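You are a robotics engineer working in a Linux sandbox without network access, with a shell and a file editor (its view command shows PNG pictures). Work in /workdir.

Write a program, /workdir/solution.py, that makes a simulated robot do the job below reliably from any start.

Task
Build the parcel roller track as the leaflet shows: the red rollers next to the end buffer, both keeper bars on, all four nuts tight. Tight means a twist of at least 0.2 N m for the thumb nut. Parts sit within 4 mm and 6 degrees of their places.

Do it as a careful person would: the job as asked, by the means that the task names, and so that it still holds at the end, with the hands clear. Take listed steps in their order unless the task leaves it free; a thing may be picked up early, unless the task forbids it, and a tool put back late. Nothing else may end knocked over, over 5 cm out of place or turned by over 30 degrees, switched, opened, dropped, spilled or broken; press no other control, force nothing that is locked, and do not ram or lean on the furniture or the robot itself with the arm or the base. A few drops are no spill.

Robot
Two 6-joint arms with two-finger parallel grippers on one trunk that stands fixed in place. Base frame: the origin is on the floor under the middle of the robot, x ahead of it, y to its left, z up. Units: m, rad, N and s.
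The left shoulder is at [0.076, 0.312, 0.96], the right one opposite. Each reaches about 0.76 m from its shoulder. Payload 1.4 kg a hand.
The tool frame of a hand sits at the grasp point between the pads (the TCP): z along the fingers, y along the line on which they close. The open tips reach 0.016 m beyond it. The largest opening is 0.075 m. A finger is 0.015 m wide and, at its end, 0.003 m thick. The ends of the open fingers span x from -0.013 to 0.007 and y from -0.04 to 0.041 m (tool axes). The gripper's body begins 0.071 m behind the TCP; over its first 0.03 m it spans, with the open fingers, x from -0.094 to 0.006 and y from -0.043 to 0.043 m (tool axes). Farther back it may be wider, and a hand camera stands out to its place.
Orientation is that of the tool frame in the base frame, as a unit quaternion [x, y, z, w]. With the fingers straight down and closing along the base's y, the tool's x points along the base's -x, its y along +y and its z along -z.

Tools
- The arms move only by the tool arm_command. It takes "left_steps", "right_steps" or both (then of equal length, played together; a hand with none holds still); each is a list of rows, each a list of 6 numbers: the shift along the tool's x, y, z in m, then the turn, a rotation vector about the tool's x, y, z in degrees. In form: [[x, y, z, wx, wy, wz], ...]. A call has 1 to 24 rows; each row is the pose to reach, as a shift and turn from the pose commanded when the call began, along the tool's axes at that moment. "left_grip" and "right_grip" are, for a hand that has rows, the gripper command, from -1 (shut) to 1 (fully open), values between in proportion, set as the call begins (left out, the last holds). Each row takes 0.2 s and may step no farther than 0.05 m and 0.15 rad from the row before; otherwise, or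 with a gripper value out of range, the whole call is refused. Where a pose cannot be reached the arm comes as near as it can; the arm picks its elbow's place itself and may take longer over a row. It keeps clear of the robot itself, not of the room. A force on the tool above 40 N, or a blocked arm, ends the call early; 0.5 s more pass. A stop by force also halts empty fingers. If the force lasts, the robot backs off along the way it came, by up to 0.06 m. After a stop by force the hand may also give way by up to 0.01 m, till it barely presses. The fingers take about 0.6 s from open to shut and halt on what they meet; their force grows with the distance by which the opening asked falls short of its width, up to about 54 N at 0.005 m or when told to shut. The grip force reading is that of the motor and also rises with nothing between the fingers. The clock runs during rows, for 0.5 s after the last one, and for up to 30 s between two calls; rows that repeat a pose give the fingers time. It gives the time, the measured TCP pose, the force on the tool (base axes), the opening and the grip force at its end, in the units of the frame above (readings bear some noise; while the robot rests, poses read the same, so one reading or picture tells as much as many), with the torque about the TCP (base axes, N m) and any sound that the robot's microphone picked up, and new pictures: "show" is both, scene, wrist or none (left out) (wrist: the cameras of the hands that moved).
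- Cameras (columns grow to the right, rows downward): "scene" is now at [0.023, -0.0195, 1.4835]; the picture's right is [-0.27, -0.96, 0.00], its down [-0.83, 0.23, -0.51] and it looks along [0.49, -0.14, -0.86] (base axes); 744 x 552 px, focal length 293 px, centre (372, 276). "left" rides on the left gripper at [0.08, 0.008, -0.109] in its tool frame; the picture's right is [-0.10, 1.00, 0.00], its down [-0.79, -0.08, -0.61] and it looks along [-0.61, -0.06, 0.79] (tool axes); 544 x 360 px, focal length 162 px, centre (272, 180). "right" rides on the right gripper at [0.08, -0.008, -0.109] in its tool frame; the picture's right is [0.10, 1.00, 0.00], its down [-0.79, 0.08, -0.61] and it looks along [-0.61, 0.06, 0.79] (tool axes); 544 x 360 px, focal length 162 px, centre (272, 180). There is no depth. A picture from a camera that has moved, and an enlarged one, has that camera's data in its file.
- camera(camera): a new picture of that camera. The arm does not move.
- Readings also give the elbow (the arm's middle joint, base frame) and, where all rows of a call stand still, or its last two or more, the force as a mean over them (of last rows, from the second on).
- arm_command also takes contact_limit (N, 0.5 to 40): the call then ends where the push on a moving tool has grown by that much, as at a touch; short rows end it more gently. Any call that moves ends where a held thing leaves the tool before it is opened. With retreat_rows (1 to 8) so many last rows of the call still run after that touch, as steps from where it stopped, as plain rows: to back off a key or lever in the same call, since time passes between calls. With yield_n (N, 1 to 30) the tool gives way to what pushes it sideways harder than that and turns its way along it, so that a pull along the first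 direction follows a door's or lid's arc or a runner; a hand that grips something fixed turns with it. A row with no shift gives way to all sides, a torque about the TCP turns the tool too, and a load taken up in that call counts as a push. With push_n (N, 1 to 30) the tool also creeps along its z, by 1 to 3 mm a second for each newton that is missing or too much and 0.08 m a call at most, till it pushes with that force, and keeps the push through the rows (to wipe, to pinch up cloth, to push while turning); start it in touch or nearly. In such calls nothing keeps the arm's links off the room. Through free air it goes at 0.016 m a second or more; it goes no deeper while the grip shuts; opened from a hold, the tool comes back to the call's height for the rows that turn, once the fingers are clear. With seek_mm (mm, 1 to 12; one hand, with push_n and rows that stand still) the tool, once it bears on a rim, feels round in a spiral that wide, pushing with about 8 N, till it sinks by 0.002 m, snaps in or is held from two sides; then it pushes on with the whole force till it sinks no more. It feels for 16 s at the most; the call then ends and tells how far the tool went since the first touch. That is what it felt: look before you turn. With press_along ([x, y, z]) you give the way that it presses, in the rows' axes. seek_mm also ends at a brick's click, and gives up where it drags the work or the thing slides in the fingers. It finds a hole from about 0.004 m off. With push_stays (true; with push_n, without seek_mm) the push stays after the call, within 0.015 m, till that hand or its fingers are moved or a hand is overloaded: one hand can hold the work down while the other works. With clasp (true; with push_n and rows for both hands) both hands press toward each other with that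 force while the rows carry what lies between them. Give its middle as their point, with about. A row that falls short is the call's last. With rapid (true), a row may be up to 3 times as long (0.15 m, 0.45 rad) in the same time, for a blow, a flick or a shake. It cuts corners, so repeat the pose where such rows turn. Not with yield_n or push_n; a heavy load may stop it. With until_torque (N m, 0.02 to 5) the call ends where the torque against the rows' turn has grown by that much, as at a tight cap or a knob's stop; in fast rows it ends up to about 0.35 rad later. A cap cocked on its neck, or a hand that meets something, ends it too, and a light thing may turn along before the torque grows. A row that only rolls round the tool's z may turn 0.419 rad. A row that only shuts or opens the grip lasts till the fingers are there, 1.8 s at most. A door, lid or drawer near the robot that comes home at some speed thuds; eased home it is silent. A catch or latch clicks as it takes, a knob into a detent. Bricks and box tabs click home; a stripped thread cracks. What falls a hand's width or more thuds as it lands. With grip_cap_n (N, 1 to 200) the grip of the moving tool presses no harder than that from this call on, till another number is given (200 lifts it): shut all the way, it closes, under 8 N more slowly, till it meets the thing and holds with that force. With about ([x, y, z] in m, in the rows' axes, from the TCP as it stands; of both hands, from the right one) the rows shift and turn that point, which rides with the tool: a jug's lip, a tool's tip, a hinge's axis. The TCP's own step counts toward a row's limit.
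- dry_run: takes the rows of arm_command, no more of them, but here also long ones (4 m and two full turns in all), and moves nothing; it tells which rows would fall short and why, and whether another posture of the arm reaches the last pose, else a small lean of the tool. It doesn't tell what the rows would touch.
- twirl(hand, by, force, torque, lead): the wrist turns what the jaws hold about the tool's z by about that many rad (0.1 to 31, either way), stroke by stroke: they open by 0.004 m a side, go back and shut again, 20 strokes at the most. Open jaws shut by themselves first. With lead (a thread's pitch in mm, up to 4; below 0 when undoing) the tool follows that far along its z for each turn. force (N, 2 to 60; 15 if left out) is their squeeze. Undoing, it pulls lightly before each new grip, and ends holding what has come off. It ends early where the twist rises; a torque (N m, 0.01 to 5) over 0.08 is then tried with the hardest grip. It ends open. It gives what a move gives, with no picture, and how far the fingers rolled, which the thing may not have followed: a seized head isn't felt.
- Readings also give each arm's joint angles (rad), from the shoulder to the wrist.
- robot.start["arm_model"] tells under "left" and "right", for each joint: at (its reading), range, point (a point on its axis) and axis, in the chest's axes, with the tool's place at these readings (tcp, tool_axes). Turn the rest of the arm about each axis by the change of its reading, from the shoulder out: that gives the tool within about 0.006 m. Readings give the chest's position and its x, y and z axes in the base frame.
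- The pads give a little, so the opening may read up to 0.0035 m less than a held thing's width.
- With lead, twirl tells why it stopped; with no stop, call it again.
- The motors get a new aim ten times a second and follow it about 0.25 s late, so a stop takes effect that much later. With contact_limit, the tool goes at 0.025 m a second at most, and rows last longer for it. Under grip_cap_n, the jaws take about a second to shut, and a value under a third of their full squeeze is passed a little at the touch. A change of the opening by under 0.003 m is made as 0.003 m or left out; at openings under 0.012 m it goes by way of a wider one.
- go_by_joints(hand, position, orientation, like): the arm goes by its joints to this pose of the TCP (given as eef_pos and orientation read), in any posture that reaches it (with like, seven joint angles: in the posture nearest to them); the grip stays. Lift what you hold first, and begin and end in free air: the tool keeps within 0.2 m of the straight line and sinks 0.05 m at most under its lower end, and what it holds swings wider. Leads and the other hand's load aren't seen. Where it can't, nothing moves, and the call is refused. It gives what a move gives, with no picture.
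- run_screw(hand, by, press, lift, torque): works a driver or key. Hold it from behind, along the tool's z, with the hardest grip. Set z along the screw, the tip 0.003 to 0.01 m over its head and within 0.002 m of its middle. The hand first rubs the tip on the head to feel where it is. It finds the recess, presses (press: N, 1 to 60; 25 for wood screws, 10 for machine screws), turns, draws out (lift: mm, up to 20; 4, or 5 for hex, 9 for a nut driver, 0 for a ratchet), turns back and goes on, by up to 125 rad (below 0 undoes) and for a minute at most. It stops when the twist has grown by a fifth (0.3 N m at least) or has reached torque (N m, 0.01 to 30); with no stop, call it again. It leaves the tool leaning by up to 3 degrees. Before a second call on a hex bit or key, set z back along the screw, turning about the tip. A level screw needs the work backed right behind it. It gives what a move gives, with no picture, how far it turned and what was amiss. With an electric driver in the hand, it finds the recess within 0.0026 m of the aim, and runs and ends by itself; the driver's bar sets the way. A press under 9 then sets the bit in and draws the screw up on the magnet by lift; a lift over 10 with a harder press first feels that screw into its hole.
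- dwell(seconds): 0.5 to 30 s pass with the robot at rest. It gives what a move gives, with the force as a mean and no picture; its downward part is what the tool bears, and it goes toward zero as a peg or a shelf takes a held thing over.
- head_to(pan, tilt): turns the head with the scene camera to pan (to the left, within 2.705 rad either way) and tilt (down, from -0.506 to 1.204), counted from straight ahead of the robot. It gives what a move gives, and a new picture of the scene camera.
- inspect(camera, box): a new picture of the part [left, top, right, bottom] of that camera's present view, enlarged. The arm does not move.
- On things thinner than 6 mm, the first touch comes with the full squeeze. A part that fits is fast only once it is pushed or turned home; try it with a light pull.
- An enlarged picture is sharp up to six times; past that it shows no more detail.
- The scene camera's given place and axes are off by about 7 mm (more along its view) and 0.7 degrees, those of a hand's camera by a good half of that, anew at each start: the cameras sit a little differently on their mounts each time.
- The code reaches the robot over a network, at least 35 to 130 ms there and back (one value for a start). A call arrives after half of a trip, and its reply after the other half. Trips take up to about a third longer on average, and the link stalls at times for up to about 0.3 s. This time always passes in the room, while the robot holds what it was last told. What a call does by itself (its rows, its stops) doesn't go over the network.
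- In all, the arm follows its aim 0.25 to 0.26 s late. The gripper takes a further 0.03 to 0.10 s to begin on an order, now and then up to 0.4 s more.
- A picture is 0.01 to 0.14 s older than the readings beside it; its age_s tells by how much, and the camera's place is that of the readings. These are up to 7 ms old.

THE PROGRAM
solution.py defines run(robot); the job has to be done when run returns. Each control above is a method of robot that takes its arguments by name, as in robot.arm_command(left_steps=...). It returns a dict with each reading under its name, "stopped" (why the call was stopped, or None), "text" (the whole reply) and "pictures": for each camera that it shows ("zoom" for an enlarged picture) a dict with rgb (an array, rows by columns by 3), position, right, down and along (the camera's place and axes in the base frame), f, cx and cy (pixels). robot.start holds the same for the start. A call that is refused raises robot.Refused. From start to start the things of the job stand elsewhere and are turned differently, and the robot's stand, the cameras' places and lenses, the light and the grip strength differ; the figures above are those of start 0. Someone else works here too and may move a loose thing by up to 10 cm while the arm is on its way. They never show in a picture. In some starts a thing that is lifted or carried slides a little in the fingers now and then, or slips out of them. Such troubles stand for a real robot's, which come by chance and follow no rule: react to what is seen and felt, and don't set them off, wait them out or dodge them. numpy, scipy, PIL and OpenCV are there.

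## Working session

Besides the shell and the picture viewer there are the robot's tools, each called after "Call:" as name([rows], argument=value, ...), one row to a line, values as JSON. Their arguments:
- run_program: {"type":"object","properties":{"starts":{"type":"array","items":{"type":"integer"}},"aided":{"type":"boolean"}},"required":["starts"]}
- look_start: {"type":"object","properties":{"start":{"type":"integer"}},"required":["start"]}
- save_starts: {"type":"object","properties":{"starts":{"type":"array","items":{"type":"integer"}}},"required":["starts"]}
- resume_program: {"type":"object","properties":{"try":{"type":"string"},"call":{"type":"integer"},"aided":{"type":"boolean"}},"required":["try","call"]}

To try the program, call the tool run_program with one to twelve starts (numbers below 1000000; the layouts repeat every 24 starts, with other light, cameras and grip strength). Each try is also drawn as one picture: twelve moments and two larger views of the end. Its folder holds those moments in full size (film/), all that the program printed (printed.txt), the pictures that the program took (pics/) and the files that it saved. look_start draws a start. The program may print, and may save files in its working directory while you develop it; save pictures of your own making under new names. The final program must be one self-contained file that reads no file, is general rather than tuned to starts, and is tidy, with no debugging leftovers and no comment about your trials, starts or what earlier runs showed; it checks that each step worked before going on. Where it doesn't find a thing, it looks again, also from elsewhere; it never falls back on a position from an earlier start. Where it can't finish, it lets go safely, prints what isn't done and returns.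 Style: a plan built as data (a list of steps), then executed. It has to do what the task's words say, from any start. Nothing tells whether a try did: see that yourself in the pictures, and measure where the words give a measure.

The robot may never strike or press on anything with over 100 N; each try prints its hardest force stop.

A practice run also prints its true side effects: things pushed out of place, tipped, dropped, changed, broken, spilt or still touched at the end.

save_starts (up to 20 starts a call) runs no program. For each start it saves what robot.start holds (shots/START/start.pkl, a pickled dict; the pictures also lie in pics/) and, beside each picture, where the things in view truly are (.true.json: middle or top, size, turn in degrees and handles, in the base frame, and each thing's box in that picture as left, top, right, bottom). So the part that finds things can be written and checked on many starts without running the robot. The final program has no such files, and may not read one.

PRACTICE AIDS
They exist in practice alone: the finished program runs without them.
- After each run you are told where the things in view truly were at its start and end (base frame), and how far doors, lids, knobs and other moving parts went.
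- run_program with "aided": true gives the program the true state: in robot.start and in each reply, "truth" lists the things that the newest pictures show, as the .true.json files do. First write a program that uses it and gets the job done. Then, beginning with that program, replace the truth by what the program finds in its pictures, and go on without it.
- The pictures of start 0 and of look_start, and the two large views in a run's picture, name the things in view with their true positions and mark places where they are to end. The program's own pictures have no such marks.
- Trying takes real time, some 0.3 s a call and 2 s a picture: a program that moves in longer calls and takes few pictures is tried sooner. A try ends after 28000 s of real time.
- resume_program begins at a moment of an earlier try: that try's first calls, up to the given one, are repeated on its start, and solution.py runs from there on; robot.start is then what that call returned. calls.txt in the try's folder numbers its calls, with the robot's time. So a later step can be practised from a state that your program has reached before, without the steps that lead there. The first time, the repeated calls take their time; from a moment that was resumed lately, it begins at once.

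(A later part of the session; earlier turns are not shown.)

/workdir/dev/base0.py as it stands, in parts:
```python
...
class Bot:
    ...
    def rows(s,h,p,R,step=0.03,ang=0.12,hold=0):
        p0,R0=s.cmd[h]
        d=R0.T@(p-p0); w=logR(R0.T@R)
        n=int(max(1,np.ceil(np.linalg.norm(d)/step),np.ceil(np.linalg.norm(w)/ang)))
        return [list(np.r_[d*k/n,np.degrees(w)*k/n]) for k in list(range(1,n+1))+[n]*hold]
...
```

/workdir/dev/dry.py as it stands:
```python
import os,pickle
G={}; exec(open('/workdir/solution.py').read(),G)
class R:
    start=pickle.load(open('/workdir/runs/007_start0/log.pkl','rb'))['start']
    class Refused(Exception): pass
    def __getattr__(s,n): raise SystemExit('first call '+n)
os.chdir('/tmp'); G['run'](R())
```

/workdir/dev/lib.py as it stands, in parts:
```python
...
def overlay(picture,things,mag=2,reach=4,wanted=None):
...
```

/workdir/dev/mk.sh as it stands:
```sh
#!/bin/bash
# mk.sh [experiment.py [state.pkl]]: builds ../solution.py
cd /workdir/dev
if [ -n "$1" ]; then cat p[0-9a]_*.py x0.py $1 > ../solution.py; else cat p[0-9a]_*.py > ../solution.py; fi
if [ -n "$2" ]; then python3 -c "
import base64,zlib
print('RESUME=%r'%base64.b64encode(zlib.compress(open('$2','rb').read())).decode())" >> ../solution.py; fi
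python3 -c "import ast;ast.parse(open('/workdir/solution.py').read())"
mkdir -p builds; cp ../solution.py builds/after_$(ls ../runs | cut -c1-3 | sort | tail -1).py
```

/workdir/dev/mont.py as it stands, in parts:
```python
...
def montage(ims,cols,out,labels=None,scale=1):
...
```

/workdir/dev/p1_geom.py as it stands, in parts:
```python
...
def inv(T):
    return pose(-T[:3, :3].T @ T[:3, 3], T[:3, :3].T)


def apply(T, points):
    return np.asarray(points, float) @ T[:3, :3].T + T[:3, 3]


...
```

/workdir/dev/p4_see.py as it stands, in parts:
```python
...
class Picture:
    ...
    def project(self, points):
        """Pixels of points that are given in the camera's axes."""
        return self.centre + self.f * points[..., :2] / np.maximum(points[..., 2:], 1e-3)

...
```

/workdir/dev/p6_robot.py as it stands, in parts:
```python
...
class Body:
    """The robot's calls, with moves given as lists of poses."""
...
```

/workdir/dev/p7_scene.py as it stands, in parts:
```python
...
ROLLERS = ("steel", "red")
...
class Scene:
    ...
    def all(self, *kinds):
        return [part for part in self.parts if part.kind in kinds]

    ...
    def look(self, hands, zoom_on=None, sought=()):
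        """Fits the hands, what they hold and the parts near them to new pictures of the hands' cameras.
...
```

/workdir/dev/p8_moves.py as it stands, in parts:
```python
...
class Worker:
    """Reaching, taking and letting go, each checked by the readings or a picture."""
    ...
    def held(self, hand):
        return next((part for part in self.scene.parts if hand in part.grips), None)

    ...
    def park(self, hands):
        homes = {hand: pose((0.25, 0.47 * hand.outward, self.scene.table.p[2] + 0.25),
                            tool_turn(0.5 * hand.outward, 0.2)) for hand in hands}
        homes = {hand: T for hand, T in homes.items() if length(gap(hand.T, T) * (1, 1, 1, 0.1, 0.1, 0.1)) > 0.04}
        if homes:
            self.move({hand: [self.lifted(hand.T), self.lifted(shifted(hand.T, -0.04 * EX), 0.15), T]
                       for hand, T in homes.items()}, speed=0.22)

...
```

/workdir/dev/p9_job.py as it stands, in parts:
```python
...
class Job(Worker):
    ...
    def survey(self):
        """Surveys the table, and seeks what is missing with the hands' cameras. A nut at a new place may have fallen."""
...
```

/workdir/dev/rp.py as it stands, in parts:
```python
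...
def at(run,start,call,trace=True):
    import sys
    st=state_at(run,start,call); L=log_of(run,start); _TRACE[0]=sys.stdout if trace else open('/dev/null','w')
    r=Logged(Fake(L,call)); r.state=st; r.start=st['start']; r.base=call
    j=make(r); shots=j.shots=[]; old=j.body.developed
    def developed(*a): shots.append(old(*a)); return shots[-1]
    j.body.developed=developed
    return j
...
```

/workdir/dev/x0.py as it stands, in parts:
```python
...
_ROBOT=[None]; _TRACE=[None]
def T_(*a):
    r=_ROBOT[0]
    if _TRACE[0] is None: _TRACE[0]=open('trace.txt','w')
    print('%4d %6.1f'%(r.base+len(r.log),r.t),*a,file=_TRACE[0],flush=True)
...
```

```bash
cd /workdir/dev
cat > x1.py <<'EOF'
# ---- practice of the recovery: lets a part go on the way
_play=Body.play; _rng=[None]; _carries={}; _armed=[False]
def rng():
    if _rng[0] is None: _rng[0]=np.random.default_rng(SEED+int(abs(_ROBOT[0].start['left_eef_pos'][0])*1e5)+int(_ROBOT[0].start['pictures']['scene']['f']*100))
    return _rng[0]
_travel=Worker.travel
def travel(s,goals,**k):
    part=s.held(next(iter(goals)))
    if part:
        kind='roller' if part.kind in ROLLERS else part.kind
        if kind in DROPS:
            if kind not in _carries: _carries[kind]=[0,set(rng().choice(DROPS[kind][1],DROPS[kind][0],replace=False))]
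            _armed[0]=_carries[kind][0] in _carries[kind][1]; _carries[kind][0]+=1
            if _armed[0]: s.park([h for h in s.hands if h not in goals]) if _armed.__setitem__(0,False) is None else 0; _armed[0]=True
    return _travel(s,goals,**k)
Worker.travel=travel
def play(s,rows,opening=None,**k):
    if not _armed[0]: return _play(s,rows,opening,**k)
    _armed[0]=False; n=len(next(iter(rows.values()))); i=int(rng().integers(0,max(1,n-3)))
    if i: _play(s,{h:r[:i] for h,r in rows.items()})
    h=list(rows)[int(rng().integers(len(rows)))]; T_('DROP',h.side,h.p)
    if len(rows)==1: _play(s,{h:rows[h][i:i+3]},h.last_open)
    else: _play(s,{h:[h.aim]*3},h.last_open)
    _play(s,{h:[h.aim]},0)
    return 'stopped: let go for practice'
Body.play=play
EOF
cat > e18.py <<'EOF'
SEED=0; DROPS={'roller':(2,10)}; LAST='red roller into slot 8'
EOF
./mk.sh "x1.py e18.py"; python3 dry.py
```

```text
first call arm_command
```

Call:
run_program(starts=[48,49,50,52,53,54])

```text
start 48: the program ran to its end; ended at 238 s after 182 calls; force stops 0; side effects: none; picture: runs/032_start48/film.png
truly, at the start (base frame, m): steel roller middle [0.572, 0.327, 0.765], turned -100.0 degrees; steel roller middle [0.564, 0.283, 0.765], turned -100.0 degrees; steel roller middle [0.549, 0.194, 0.765], turned -100.0 degrees; steel roller middle [0.611, -0.401, 0.765], turned -77.0 degrees; steel roller middle [0.632, -0.489, 0.765], turned -77.0 degrees; steel roller middle [0.642, -0.533, 0.765], turned -77.0 degrees; brake roller middle [0.556, 0.239, 0.765], turned -100.0 degrees; brake roller middle [0.622, -0.445, 0.765], turned -77.0 degrees; keeper bar middle [0.353, -0.084, 0.748], turned -93.0 degrees; keeper bar middle [0.412, -0.099, 0.748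], turned -94.0 degrees; end buffer middle [0.677, -0.297, 0.765], turned -171.0 degrees; thumb nut middle [0.389, 0.169, 0.749], turned -17.0 degrees; thumb nut middle [0.402, 0.253, 0.749], turned -78.0 degrees; thumb nut middle [0.447, -0.409, 0.749], turned -70.0 degrees; thumb nut middle [0.382, -0.408, 0.749], turned -25.0 degrees; roller rest middle [0.56, 0.26, 0.754], turned -100.0 degrees
truly, at the end (base frame, m): steel roller middle [0.535, 0.06, 0.78], turned 90.0 degrees; steel roller middle [0.535, -0.03, 0.78], turned -90.0 degrees; steel roller middle [0.534, 0.015, 0.78], turned -90.0 degrees; steel roller middle [0.535, -0.166, 0.78], turned -90.0 degrees; steel roller middle [0.536, -0.076, 0.78], turned -90.0 degrees; steel roller middle [0.534, -0.12, 0.78], turned -90.0 degrees; brake roller middle [0.536, -0.256, 0.78], turned -90.0 degrees; brake roller middle [0.536, -0.21, 0.78], turned -90.0 degrees; keeper bar middle [0.353, -0.084, 0.748], turned -93.0 degrees; keeper bar middle [0.412, -0.099, 0.748], turned -94.0 degrees; end buffer middle [0.677, -0.297, 0.765], turned -171.0 degrees; thumb nut middle [0.389, 0.169, 0.749], turned -17.0 degrees; thumb nut middle [0.402, 0.253, 0.749], turned -78.0 degrees; thumb nut middle [0.447, -0.409, 0.749], turned -70.0 degrees; thumb nut middle [0.382, -0.408, 0.749], turned -25.0 degrees; track frame middle [0.535, -0.112, 0.777], turned -90.0 degrees
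steel roller into slot 3: a move was stopped: let go for practice
red roller into slot 8: a move was stopped: let go for practice
The track is built.

start 49: the program ran to its end; ended at 248 s after 189 calls; force stops 0; side effects: none; picture: runs/032_start49/film.png
truly, at the start (base frame, m): steel roller middle [0.593, 0.346, 0.765], turned -117.0 degrees; steel roller middle [0.573, 0.306, 0.765], turned -117.0 degrees; steel roller middle [0.531, 0.227, 0.765], turned -117.0 degrees; steel roller middle [0.548, -0.374, 0.765], turned -107.0 degrees; steel roller middle [0.523, -0.461, 0.765], turned -107.0 degrees; steel roller middle [0.51, -0.504, 0.765], turned -107.0 degrees; brake roller middle [0.552, 0.267, 0.765], turned -117.0 degrees; brake roller middle [0.536, -0.418, 0.765], turned -107.0 degrees; keeper bar middle [0.354, -0.056, 0.748], turned -94.0 degrees; keeper bar middle [0.413, -0.003, 0.748], turned -93.0 degrees; end buffer middle [0.688, -0.217, 0.765], turned 158.0 degrees; thumb nut middle [0.346, 0.2, 0.749], turned 107.0 degrees; thumb nut middle [0.401, 0.269, 0.749], turned 10.0 degrees; thumb nut middle [0.367, -0.292, 0.749], turned -52.0 degrees; thumb nut middle [0.365, -0.364, 0.749], turned -110.0 degrees; roller rest middle [0.529, -0.438, 0.754], turned -107.0 degrees
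truly, at the end (base frame, m): steel roller middle [0.536, 0.109, 0.78], turned -90.0 degrees; steel roller middle [0.535, 0.064, 0.78], turned -90.0 degrees; steel roller middle [0.536, 0.019, 0.78], turned -90.0 degrees; steel roller middle [0.533, -0.116, 0.78], turned -90.0 degrees; steel roller middle [0.535, -0.025, 0.78], turned -90.0 degrees; steel roller middle [0.535, -0.07, 0.78], turned -90.0 degrees; brake roller middle [0.535, -0.16, 0.78], turned -90.0 degrees; brake roller middle [0.536, -0.205, 0.78], turned -90.0 degrees; keeper bar middle [0.354, -0.056, 0.748], turned -94.0 degrees; keeper bar middle [0.413, -0.003, 0.748], turned -93.0 degrees; end buffer middle [0.688, -0.217, 0.765], turned 158.0 degrees; thumb nut middle [0.346, 0.2, 0.749], turned 107.0 degrees; thumb nut middle [0.401, 0.269, 0.749], turned 10.0 degrees; thumb nut middle [0.367, -0.292, 0.749], turned -52.0 degrees; thumb nut middle [0.365, -0.364, 0.749], turned -110.0 degrees; track frame middle [0.535, -0.062, 0.777], turned -90.0 degrees
steel roller into slot 4: a move was stopped: let go for practice
steel roller into slot 2: a move was stopped: let go for practice
The track is built.

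start 50: the program ran to its end; ended at 301 s after 205 calls; force stops 0; side effects: none; picture: runs/032_start50/film.png
truly, at the start (base frame, m): steel roller middle [0.58, 0.366, 0.765], turned -120.0 degrees; steel roller middle [0.558, 0.327, 0.765], turned -120.0 degrees; steel roller middle [0.513, 0.249, 0.765], turned -120.0 degrees; steel roller middle [0.467, -0.366, 0.765], turned -60.0 degrees; steel roller middle [0.512, -0.444, 0.765], turned -60.0 degrees; steel roller middle [0.534, -0.483, 0.765], turned -60.0 degrees; brake roller middle [0.535, 0.288, 0.765], turned -120.0 degrees; brake roller middle [0.49, -0.405, 0.765], turned -60.0 degrees; keeper bar middle [0.367, -0.047, 0.748], turned -89.0 degrees; keeper bar middle [0.417, -0.056, 0.748], turned -91.0 degrees; end buffer middle [0.674, -0.075, 0.765], turned -170.0 degrees; thumb nut middle [0.363, 0.191, 0.749], turned 156.0 degrees; thumb nut middle [0.362, 0.27, 0.749], turned 88.0 degrees; thumb nut middle [0.348, -0.295, 0.749], turned 71.0 degrees; thumb nut middle [0.35, -0.393, 0.749], turned -159.0 degrees; roller rest middle [0.5, -0.424, 0.754], turned -60.0 degrees
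truly, at the end (base frame, m): steel roller middle [0.536, 0.109, 0.78], turned -90.0 degrees; steel roller middle [0.535, 0.064, 0.78], turned -90.0 degrees; steel roller middle [0.536, 0.019, 0.78], turned -90.0 degrees; steel roller middle [0.535, -0.07, 0.78], turned -90.0 degrees; steel roller middle [0.534, -0.025, 0.78], turned -90.0 degrees; steel roller middle [0.534, -0.115, 0.78], turned -90.0 degrees; brake roller middle [0.535, -0.205, 0.78], turned -90.0 degrees; brake roller middle [0.535, -0.16, 0.78], turned -90.0 degrees; keeper bar middle [0.367, -0.047, 0.748], turned -89.0 degrees; keeper bar middle [0.417, -0.056, 0.748], turned -91.0 degrees; end buffer middle [0.674, -0.075, 0.765], turned -170.0 degrees; thumb nut middle [0.363, 0.191, 0.749], turned 156.0 degrees; thumb nut middle [0.362, 0.27, 0.749], turned 88.0 degrees; thumb nut middle [0.348, -0.295, 0.749], turned 71.0 degrees; thumb nut middle [0.35, -0.393, 0.749], turned -159.0 degrees; track frame middle [0.535, -0.062, 0.777], turned -90.0 degrees
steel roller into slot 6: a move was stopped: let go for practice
red rollers to the buffer's end: a move was stopped: let go for practice
red rollers to the buffer's end: the red is not where it was (32 of 143 edge points)
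red rollers to the buffer's end: the red is not where it was (17 of 58 edge points)
red rollers to the buffer's end: the red is not where it was (16 of 120 edge points)
red rollers to the buffer's end: the red is not where it was (31 of 137 edge points)
The track is built.

start 52: the program ran to its end; ended at 230 s after 173 calls; force stops 0; side effects: none; picture: runs/032_start52/film.png
truly, at the start (base frame, m): steel roller middle [0.643, 0.319, 0.765], turned -93.0 degrees; steel roller middle [0.641, 0.274, 0.765], turned -93.0 degrees; steel roller middle [0.637, 0.184, 0.765], turned -93.0 degrees; steel roller middle [0.538, -0.397, 0.765], turned -96.0 degrees; steel roller middle [0.529, -0.486, 0.765], turned -96.0 degrees; steel roller middle [0.524, -0.531, 0.765], turned -96.0 degrees; brake roller middle [0.639, 0.229, 0.765], turned -93.0 degrees; brake roller middle [0.533, -0.442, 0.765], turned -96.0 degrees; keeper bar middle [0.367, -0.095, 0.748], turned -88.0 degrees; keeper bar middle [0.42, -0.109, 0.748], turned -90.0 degrees; end buffer middle [0.654, -0.372, 0.765], turned -175.0 degrees; thumb nut middle [0.446, 0.14, 0.749], turned 135.0 degrees; thumb nut middle [0.438, 0.247, 0.749], turned -96.0 degrees; thumb nut middle [0.376, -0.339, 0.749], turned -1.0 degrees; thumb nut middle [0.395, -0.449, 0.749], turned -5.0 degrees; roller rest middle [0.531, -0.463, 0.754], turned -96.0 degrees
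truly, at the end (base frame, m): steel roller middle [0.534, -0.03, 0.78], turned -90.0 degrees; steel roller middle [0.534, 0.015, 0.78], turned -90.0 degrees; steel roller middle [0.534, 0.059, 0.78], turned -90.0 degrees; steel roller middle [0.534, -0.165, 0.78], turned -90.0 degrees; steel roller middle [0.535, -0.075, 0.78], turned -90.0 degrees; steel roller middle [0.535, -0.121, 0.78], turned -90.0 degrees; brake roller middle [0.536, -0.255, 0.78], turned -90.0 degrees; brake roller middle [0.536, -0.21, 0.78], turned -90.0 degrees; keeper bar middle [0.367, -0.095, 0.748], turned -88.0 degrees; keeper bar middle [0.42, -0.109, 0.748], turned -90.0 degrees; end buffer middle [0.654, -0.372, 0.765], turned -175.0 degrees; thumb nut middle [0.446, 0.14, 0.749], turned 135.0 degrees; thumb nut middle [0.438, 0.247, 0.749], turned -96.0 degrees; thumb nut middle [0.376, -0.339, 0.749], turned -1.0 degrees; thumb nut middle [0.395, -0.449, 0.749], turned -5.0 degrees; track frame middle [0.535, -0.112, 0.777], turned -90.0 degrees
steel roller into slot 6: a move was stopped: let go for practice
red rollers to the buffer's end: a move was stopped: let go for practice
The track is built.

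start 53: the program ran to its end; ended at 136 s after 83 calls; force stops 0; side effects: none; picture: runs/032_start53/film.png
truly, at the start (base frame, m): steel roller middle [0.515, 0.314, 0.765], turned -66.0 degrees; steel roller middle [0.533, 0.273, 0.765], turned -66.0 degrees; steel roller middle [0.569, 0.191, 0.765], turned -66.0 degrees; steel roller middle [0.523, -0.393, 0.765], turned -95.0 degrees; steel roller middle [0.515, -0.483, 0.765], turned -95.0 degrees; steel roller middle [0.511, -0.528, 0.765], turned -95.0 degrees; brake roller middle [0.551, 0.232, 0.765], turned -66.0 degrees; brake roller middle [0.519, -0.438, 0.765], turned -95.0 degrees; keeper bar middle [0.343, -0.112, 0.748], turned -92.0 degrees; keeper bar middle [0.401, -0.102, 0.748], turned -89.0 degrees; end buffer middle [0.648, -0.228, 0.765], turned -2.0 degrees; thumb nut middle [0.353, 0.12, 0.749], turned 102.0 degrees; thumb nut middle [0.354, 0.187, 0.749], turned -147.0 degrees; thumb nut middle [0.364, -0.354, 0.749], turned 54.0 degrees; thumb nut middle [0.356, -0.407, 0.749], turned 1.0 degrees; roller rest middle [0.517, -0.46, 0.754], turned -95.0 degrees
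truly, at the end (base frame, m): steel roller middle [0.515, 0.314, 0.765], turned -66.0 degrees; steel roller middle [0.533, 0.273, 0.765], turned -66.0 degrees; steel roller middle [0.569, 0.191, 0.765], turned -66.0 degrees; steel roller middle [0.535, -0.165, 0.78], turned -90.0 degrees; steel roller middle [0.515, -0.483, 0.765], turned -95.0 degrees; steel roller middle [0.511, -0.528, 0.765], turned -95.0 degrees; brake roller middle [0.527, 0.014, 0.79], turned -78.0 degrees; brake roller middle [0.519, -0.438, 0.765], turned -95.0 degrees; keeper bar middle [0.343, -0.112, 0.748], turned -92.0 degrees; keeper bar middle [0.401, -0.102, 0.748], turned -89.0 degrees; end buffer middle [0.648, -0.228, 0.765], turned -2.0 degrees; thumb nut middle [0.353, 0.12, 0.749], turned 102.0 degrees; thumb nut middle [0.354, 0.187, 0.749], turned -147.0 degrees; thumb nut middle [0.364, -0.354, 0.749], turned 54.0 degrees; thumb nut middle [0.356, -0.407, 0.749], turned 1.0 degrees; roller rest middle [0.517, -0.46, 0.754], turned -95.0 degrees
red rollers to the buffer's end: a move was stopped: let go for practice
red rollers to the buffer's end: the red is not where it was (16 of 154 edge points)
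red rollers to the buffer's end: the red is not where it was (22 of 148 edge points)
red rollers to the buffer's end: the red is not where it was (21 of 148 edge points)
red rollers to the buffer's end: the red is not where it was (20 of 151 edge points)
red rollers to the buffer's end: the red is not where it was (19 of 152 edge points)
Not done: red rollers to the buffer's end; steel roller into slot 4; steel roller into slot 5; steel roller into slot 3; steel roller into slot 2; steel roller into slot 1; red roller into slot 7; red roller into slot 8

start 54: the program ran to its end; ended at 140 s after 89 calls; force stops 0; side effects: none; picture: runs/032_start54/film.png
truly, at the start (base frame, m): steel roller middle [0.6, 0.372, 0.765], turned -109.0 degrees; steel roller middle [0.585, 0.33, 0.765], turned -109.0 degrees; steel roller middle [0.556, 0.245, 0.765], turned -109.0 degrees; steel roller middle [0.572, -0.344, 0.765], turned -88.0 degrees; steel roller middle [0.575, -0.433, 0.765], turned -88.0 degrees; steel roller middle [0.577, -0.478, 0.765], turned -88.0 degrees; brake roller middle [0.571, 0.287, 0.765], turned -109.0 degrees; brake roller middle [0.573, -0.389, 0.765], turned -88.0 degrees; keeper bar middle [0.356, -0.062, 0.748], turned -95.0 degrees; keeper bar middle [0.412, -0.058, 0.748], turned -88.0 degrees; end buffer middle [0.703, -0.146, 0.765], turned -6.0 degrees; thumb nut middle [0.442, 0.208, 0.749], turned -86.0 degrees; thumb nut middle [0.37, 0.277, 0.749], turned -139.0 degrees; thumb nut middle [0.424, -0.315, 0.749], turned 51.0 degrees; thumb nut middle [0.339, -0.298, 0.749], turned -133.0 degrees; roller rest middle [0.574, -0.41, 0.754], turned -88.0 degrees
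truly, at the end (base frame, m): steel roller middle [0.6, 0.372, 0.765], turned -109.0 degrees; steel roller middle [0.585, 0.33, 0.765], turned -109.0 degrees; steel roller middle [0.555, 0.245, 0.765], turned -109.0 degrees; steel roller middle [0.535, -0.115, 0.78], turned -90.0 degrees; steel roller middle [0.546, -0.314, 0.754], turned 91.0 degrees; steel roller middle [0.535, -0.025, 0.78], turned -90.0 degrees; brake roller middle [0.57, -0.343, 0.765], turned -87.0 degrees; brake roller middle [0.573, -0.389, 0.765], turned -87.0 degrees; keeper bar middle [0.356, -0.062, 0.748], turned -95.0 degrees; keeper bar middle [0.412, -0.058, 0.748], turned -88.0 degrees; end buffer middle [0.703, -0.146, 0.765], turned -6.0 degrees; thumb nut middle [0.442, 0.208, 0.749], turned -86.0 degrees; thumb nut middle [0.37, 0.277, 0.749], turned -139.0 degrees; thumb nut middle [0.424, -0.315, 0.749], turned 51.0 degrees; thumb nut middle [0.339, -0.298, 0.749], turned -133.0 degrees; roller rest middle [0.574, -0.41, 0.754], turned -88.0 degrees
steel roller into slot 5: a move was stopped: let go for practice
steel roller into slot 5: no hand reaches both a roller and its slot
steel roller into slot 5: no hand reaches both a roller and its slot
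steel roller into slot 5: no hand reaches both a roller and its slot
steel roller into slot 5: no hand reaches both a roller and its slot
steel roller into slot 5: no hand reaches both a roller and its slot
Not done: steel roller into slot 5; steel roller into slot 3; steel roller into slot 2; steel roller into slot 1; red roller into slot 7; red roller into slot 8
```

```bash
cd /workdir/dev; export OMP_NUM_THREADS=1 OPENBLAS_NUM_THREADS=1
cat > tr.sh <<'EOF'
#!/bin/bash
# tr.sh RUN START [pattern]: the trace without the standing parts
sed -E 's/ (frame|rack|bar|buffer|nut)\([-0-9. ]*\)//g' /workdir/runs/$(printf %03d $1)_start$2/trace.txt | grep -E "${3:-.}" | cut -c1-${W:-230}
EOF
chmod +x tr.sh; for s in 48 49 52; do ./tr.sh 32 $s "DROP|survey"; done; ./tr.sh 32 50 | awk '/DROP/{n++} n>=2' | head -28; ./tr.sh 32 53 | awk '/DROP/{n++} n>=1' | head -12;  ./tr.sh 32 54 | awk '/DROP/{n++} n>=1' | head -6
```

```text
   3    3.0 survey missing [] | load 
 103  134.9 DROP left [0.5205 0.09   0.8496]
 108  141.6 survey missing [] | load ste ste ste ste
 159  209.5 DROP right [ 0.5862 -0.3926  0.7858]
 164  215.6 survey missing [] | load ste ste ste ste ste ste red
   3    3.0 survey missing [] | load 
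  65   84.7 DROP right [ 0.5168 -0.3181  0.8451]
  70   90.5 survey missing [] steel(0.519 -0.320 0.753 -103) | load ste
 128  167.2 DROP left [0.5598 0.2114 0.8445]
 133  173.9 survey missing [] steel(0.552 0.207 0.766 -100 FALLEN 16) | load ste ste ste ste
   3    3.1 survey missing [] | load 
  15   17.6 DROP right [ 0.5282 -0.3033  0.846 ]
  20   23.9 survey missing [] steel(0.535 -0.270 0.783 105 FALLEN 1) | load 
  47   61.4 DROP left [0.5596 0.1034 0.8401]
  52   68.1 survey missing [] red(0.557 0.154 0.754 -91) | load ste
  45   63.0 DROP left [0.5356 0.1186 0.8508]
  47   65.2 TROUBLE a move was stopped: let go for practice
  47   65.2 MARK free hands
  50   69.8 survey missing [] red(0.550 0.123 0.782 -106 FALLEN 14) | load ste
  50   69.8 take red(0.550 0.123 0.782 -106 FALLEN 14) right tilt 48
  53   79.0   look r[ -0.2  -1.5  -2.2  -0.3  -0.1   0.1] frame 336/447 rack 60/67 bar 0/0 bar 0/0 red 32/143[ -0.7  -4.2  12.7   1.1   2.6  -1.6]
  53   79.0 TROUBLE the red is not where it was (32 of 143 edge points)
  53   79.0 MARK free hands
  57   85.9 survey missing [] red(0.550 0.123 0.781 -106 FALLEN 13) | load ste
  57   85.9 take red(0.550 0.123 0.781 -106 FALLEN 13) right tilt 53
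  60   95.0   look r[ -1.0   0.0  -0.2  -0.1  -0.0   0.2] frame 267/413 rack 69/76 bar 0/0 bar 0/0 red 17/58[ -0.4  -1.4 -12.0  -0.7  -0.4   2.4]
  60   95.0 TROUBLE the red is not where it was (17 of 58 edge points)
  60   95.0 MARK free hands
  64  101.8 survey missing [] red(0.552 0.122 0.783 -105 FALLEN 13) | load ste
  64  101.8 take red(0.552 0.122 0.783 -105 FALLEN 13) right tilt 52
  67  111.0   look r[  0.2  -0.8   0.8  -0.0   0.0  -0.0] frame 315/443 rack 26/47 bar 0/0 bar 0/0 red 16/120[ 12.8   1.2  -0.9  -0.2  -1.7  -1.1]
  67  111.0 TROUBLE the red is not where it was (16 of 120 edge points)
  67  111.0 MARK free hands
  71  117.7 survey missing [] red(0.550 0.123 0.782 -106 FALLEN 14) | load ste
  71  117.7 take red(0.550 0.123 0.782 -106 FALLEN 14) right tilt 48
  74  127.0   look r[  0.3  -0.2  -0.2   0.0   0.0  -0.2] frame 344/458 rack 65/75 bar 0/0 bar 0/0 red 31/137[ -0.3  -5.3  12.5   0.6   1.0  -1.4]
  74  127.0 TROUBLE the red is not where it was (31 of 137 edge points)
  74  127.0 MARK free hands
  78  133.9 survey missing [] red(0.541 0.123 0.787 -101 FALLEN 1) | load ste
  78  133.9 take red(0.541 0.123 0.787 -101 FALLEN 1) right tilt 45
  81  143.1   look r[  0.3  -0.3   0.0  -0.1  -0.1  -0.1] frame 402/450 rack 59/71 bar 14/14 bar 0/0 red 125/137[ -6.7  -0.4   6.6   0.5   2.7   0.4]
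  86  148.6   taken [  0.4   0.5   0.6  -0.0   0.3  -0.0] 0.0273
  89  154.8   look r[ -0.5   2.3   0.6  -0.3   0.4   0.1] frame 72/180 rack 197/236 steel 99/112 red 121/139[ -0.2   0.4   0.2  -0.0   0.2  -0.0]
  49   62.5 DROP right [0.524  0.0168 0.8413]
  51   64.9 TROUBLE a move was stopped: let go for practice
  51   64.9 MARK free hands
  54   69.5 survey missing [] | load ste red
  54   69.5 take red(0.532 0.024 0.780 -90) right tilt 37
  56   76.9   look r[ -0.1   0.7   0.0  -0.0  -0.1   0.1] frame 475/531 red 16/154 rack 70/121 bar 0/0 bar 0/0
  56   76.9 TROUBLE the red is not where it was (16 of 154 edge points)
  56   76.9 MARK free hands
  60   82.8 survey missing [] | load ste red
  60   82.8 take red(0.531 0.024 0.780 -90) right tilt 37
  62   90.1   look r[ -0.3   0.1   0.1   0.0   0.1  -0.0] frame 487/536 red 22/148 rack 72/130 bar 0/0 bar 0/0
  62   90.1 TROUBLE the red is not where it was (22 of 148 edge points)
  80  105.4 DROP right [ 0.5631 -0.2798  0.8459]
  82  107.8 TROUBLE a move was stopped: let go for practice
  82  107.8 MARK free hands
  85  112.0 survey missing [] steel(0.559 -0.320 0.754 91) | load ste ste
  85  112.0 TROUBLE no hand reaches both a roller and its slot
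  85  112.0 MARK free hands
```

```bash
cd /workdir/dev; export OMP_NUM_THREADS=1 OPENBLAS_NUM_THREADS=1
cat > t_x.py <<'EOF'
from rp import *
ims=[]
def crop(j,pic,p,half=(130,90),mag=2.4):
    c=pic.project(apply(inv(pic.camera.T),p)).astype(int); im=overlay(pic,j.scene.things,mag=mag)
    a=((c-half)*mag).astype(int); b=((c+half)*mag).astype(int); return im[max(0,a[1]):b[1],max(0,a[0]):b[0]]
for run,s,c,p in ((32,50,49,(0.55,0.123,0.78)),(32,53,53,(0.53,0.02,0.78)),(32,54,84,(0.55,-0.32,0.76))):
    j=at(run,s,c); j.scene.survey(); ims.append(crop(j,j.shots[-1],p))
for run,s,c in ((32,50,52),(32,53,55)):
    j=at(run,s,c); h=j.hands[1]; j.scene.look([h],None,j.scene.all('red')); ims.append(overlay(j.shots[-1],j.scene.things,mag=1.15))
montage(ims,3,'/tmp/m.png')
EOF
python3 t_x.py | cut -c1-50
```

```text
  50    0.0 survey missing [] frame(0.541 -0.054 0
replay ended at call 50: camera asked, log has arm
  54    0.0 survey missing [] frame(0.532 -0.102 0
replay ended at call 81: camera asked, log has arm
  85    0.0 survey missing [] frame(0.549 -0.068 0
  53    0.0   look r[ -0.2  -1.5  -2.2  -0.3  -0.1
replay ended at call 50: camera asked, log has arm
  56    0.0   look r[  4.0   2.0 -11.7   2.0  -0.9
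```

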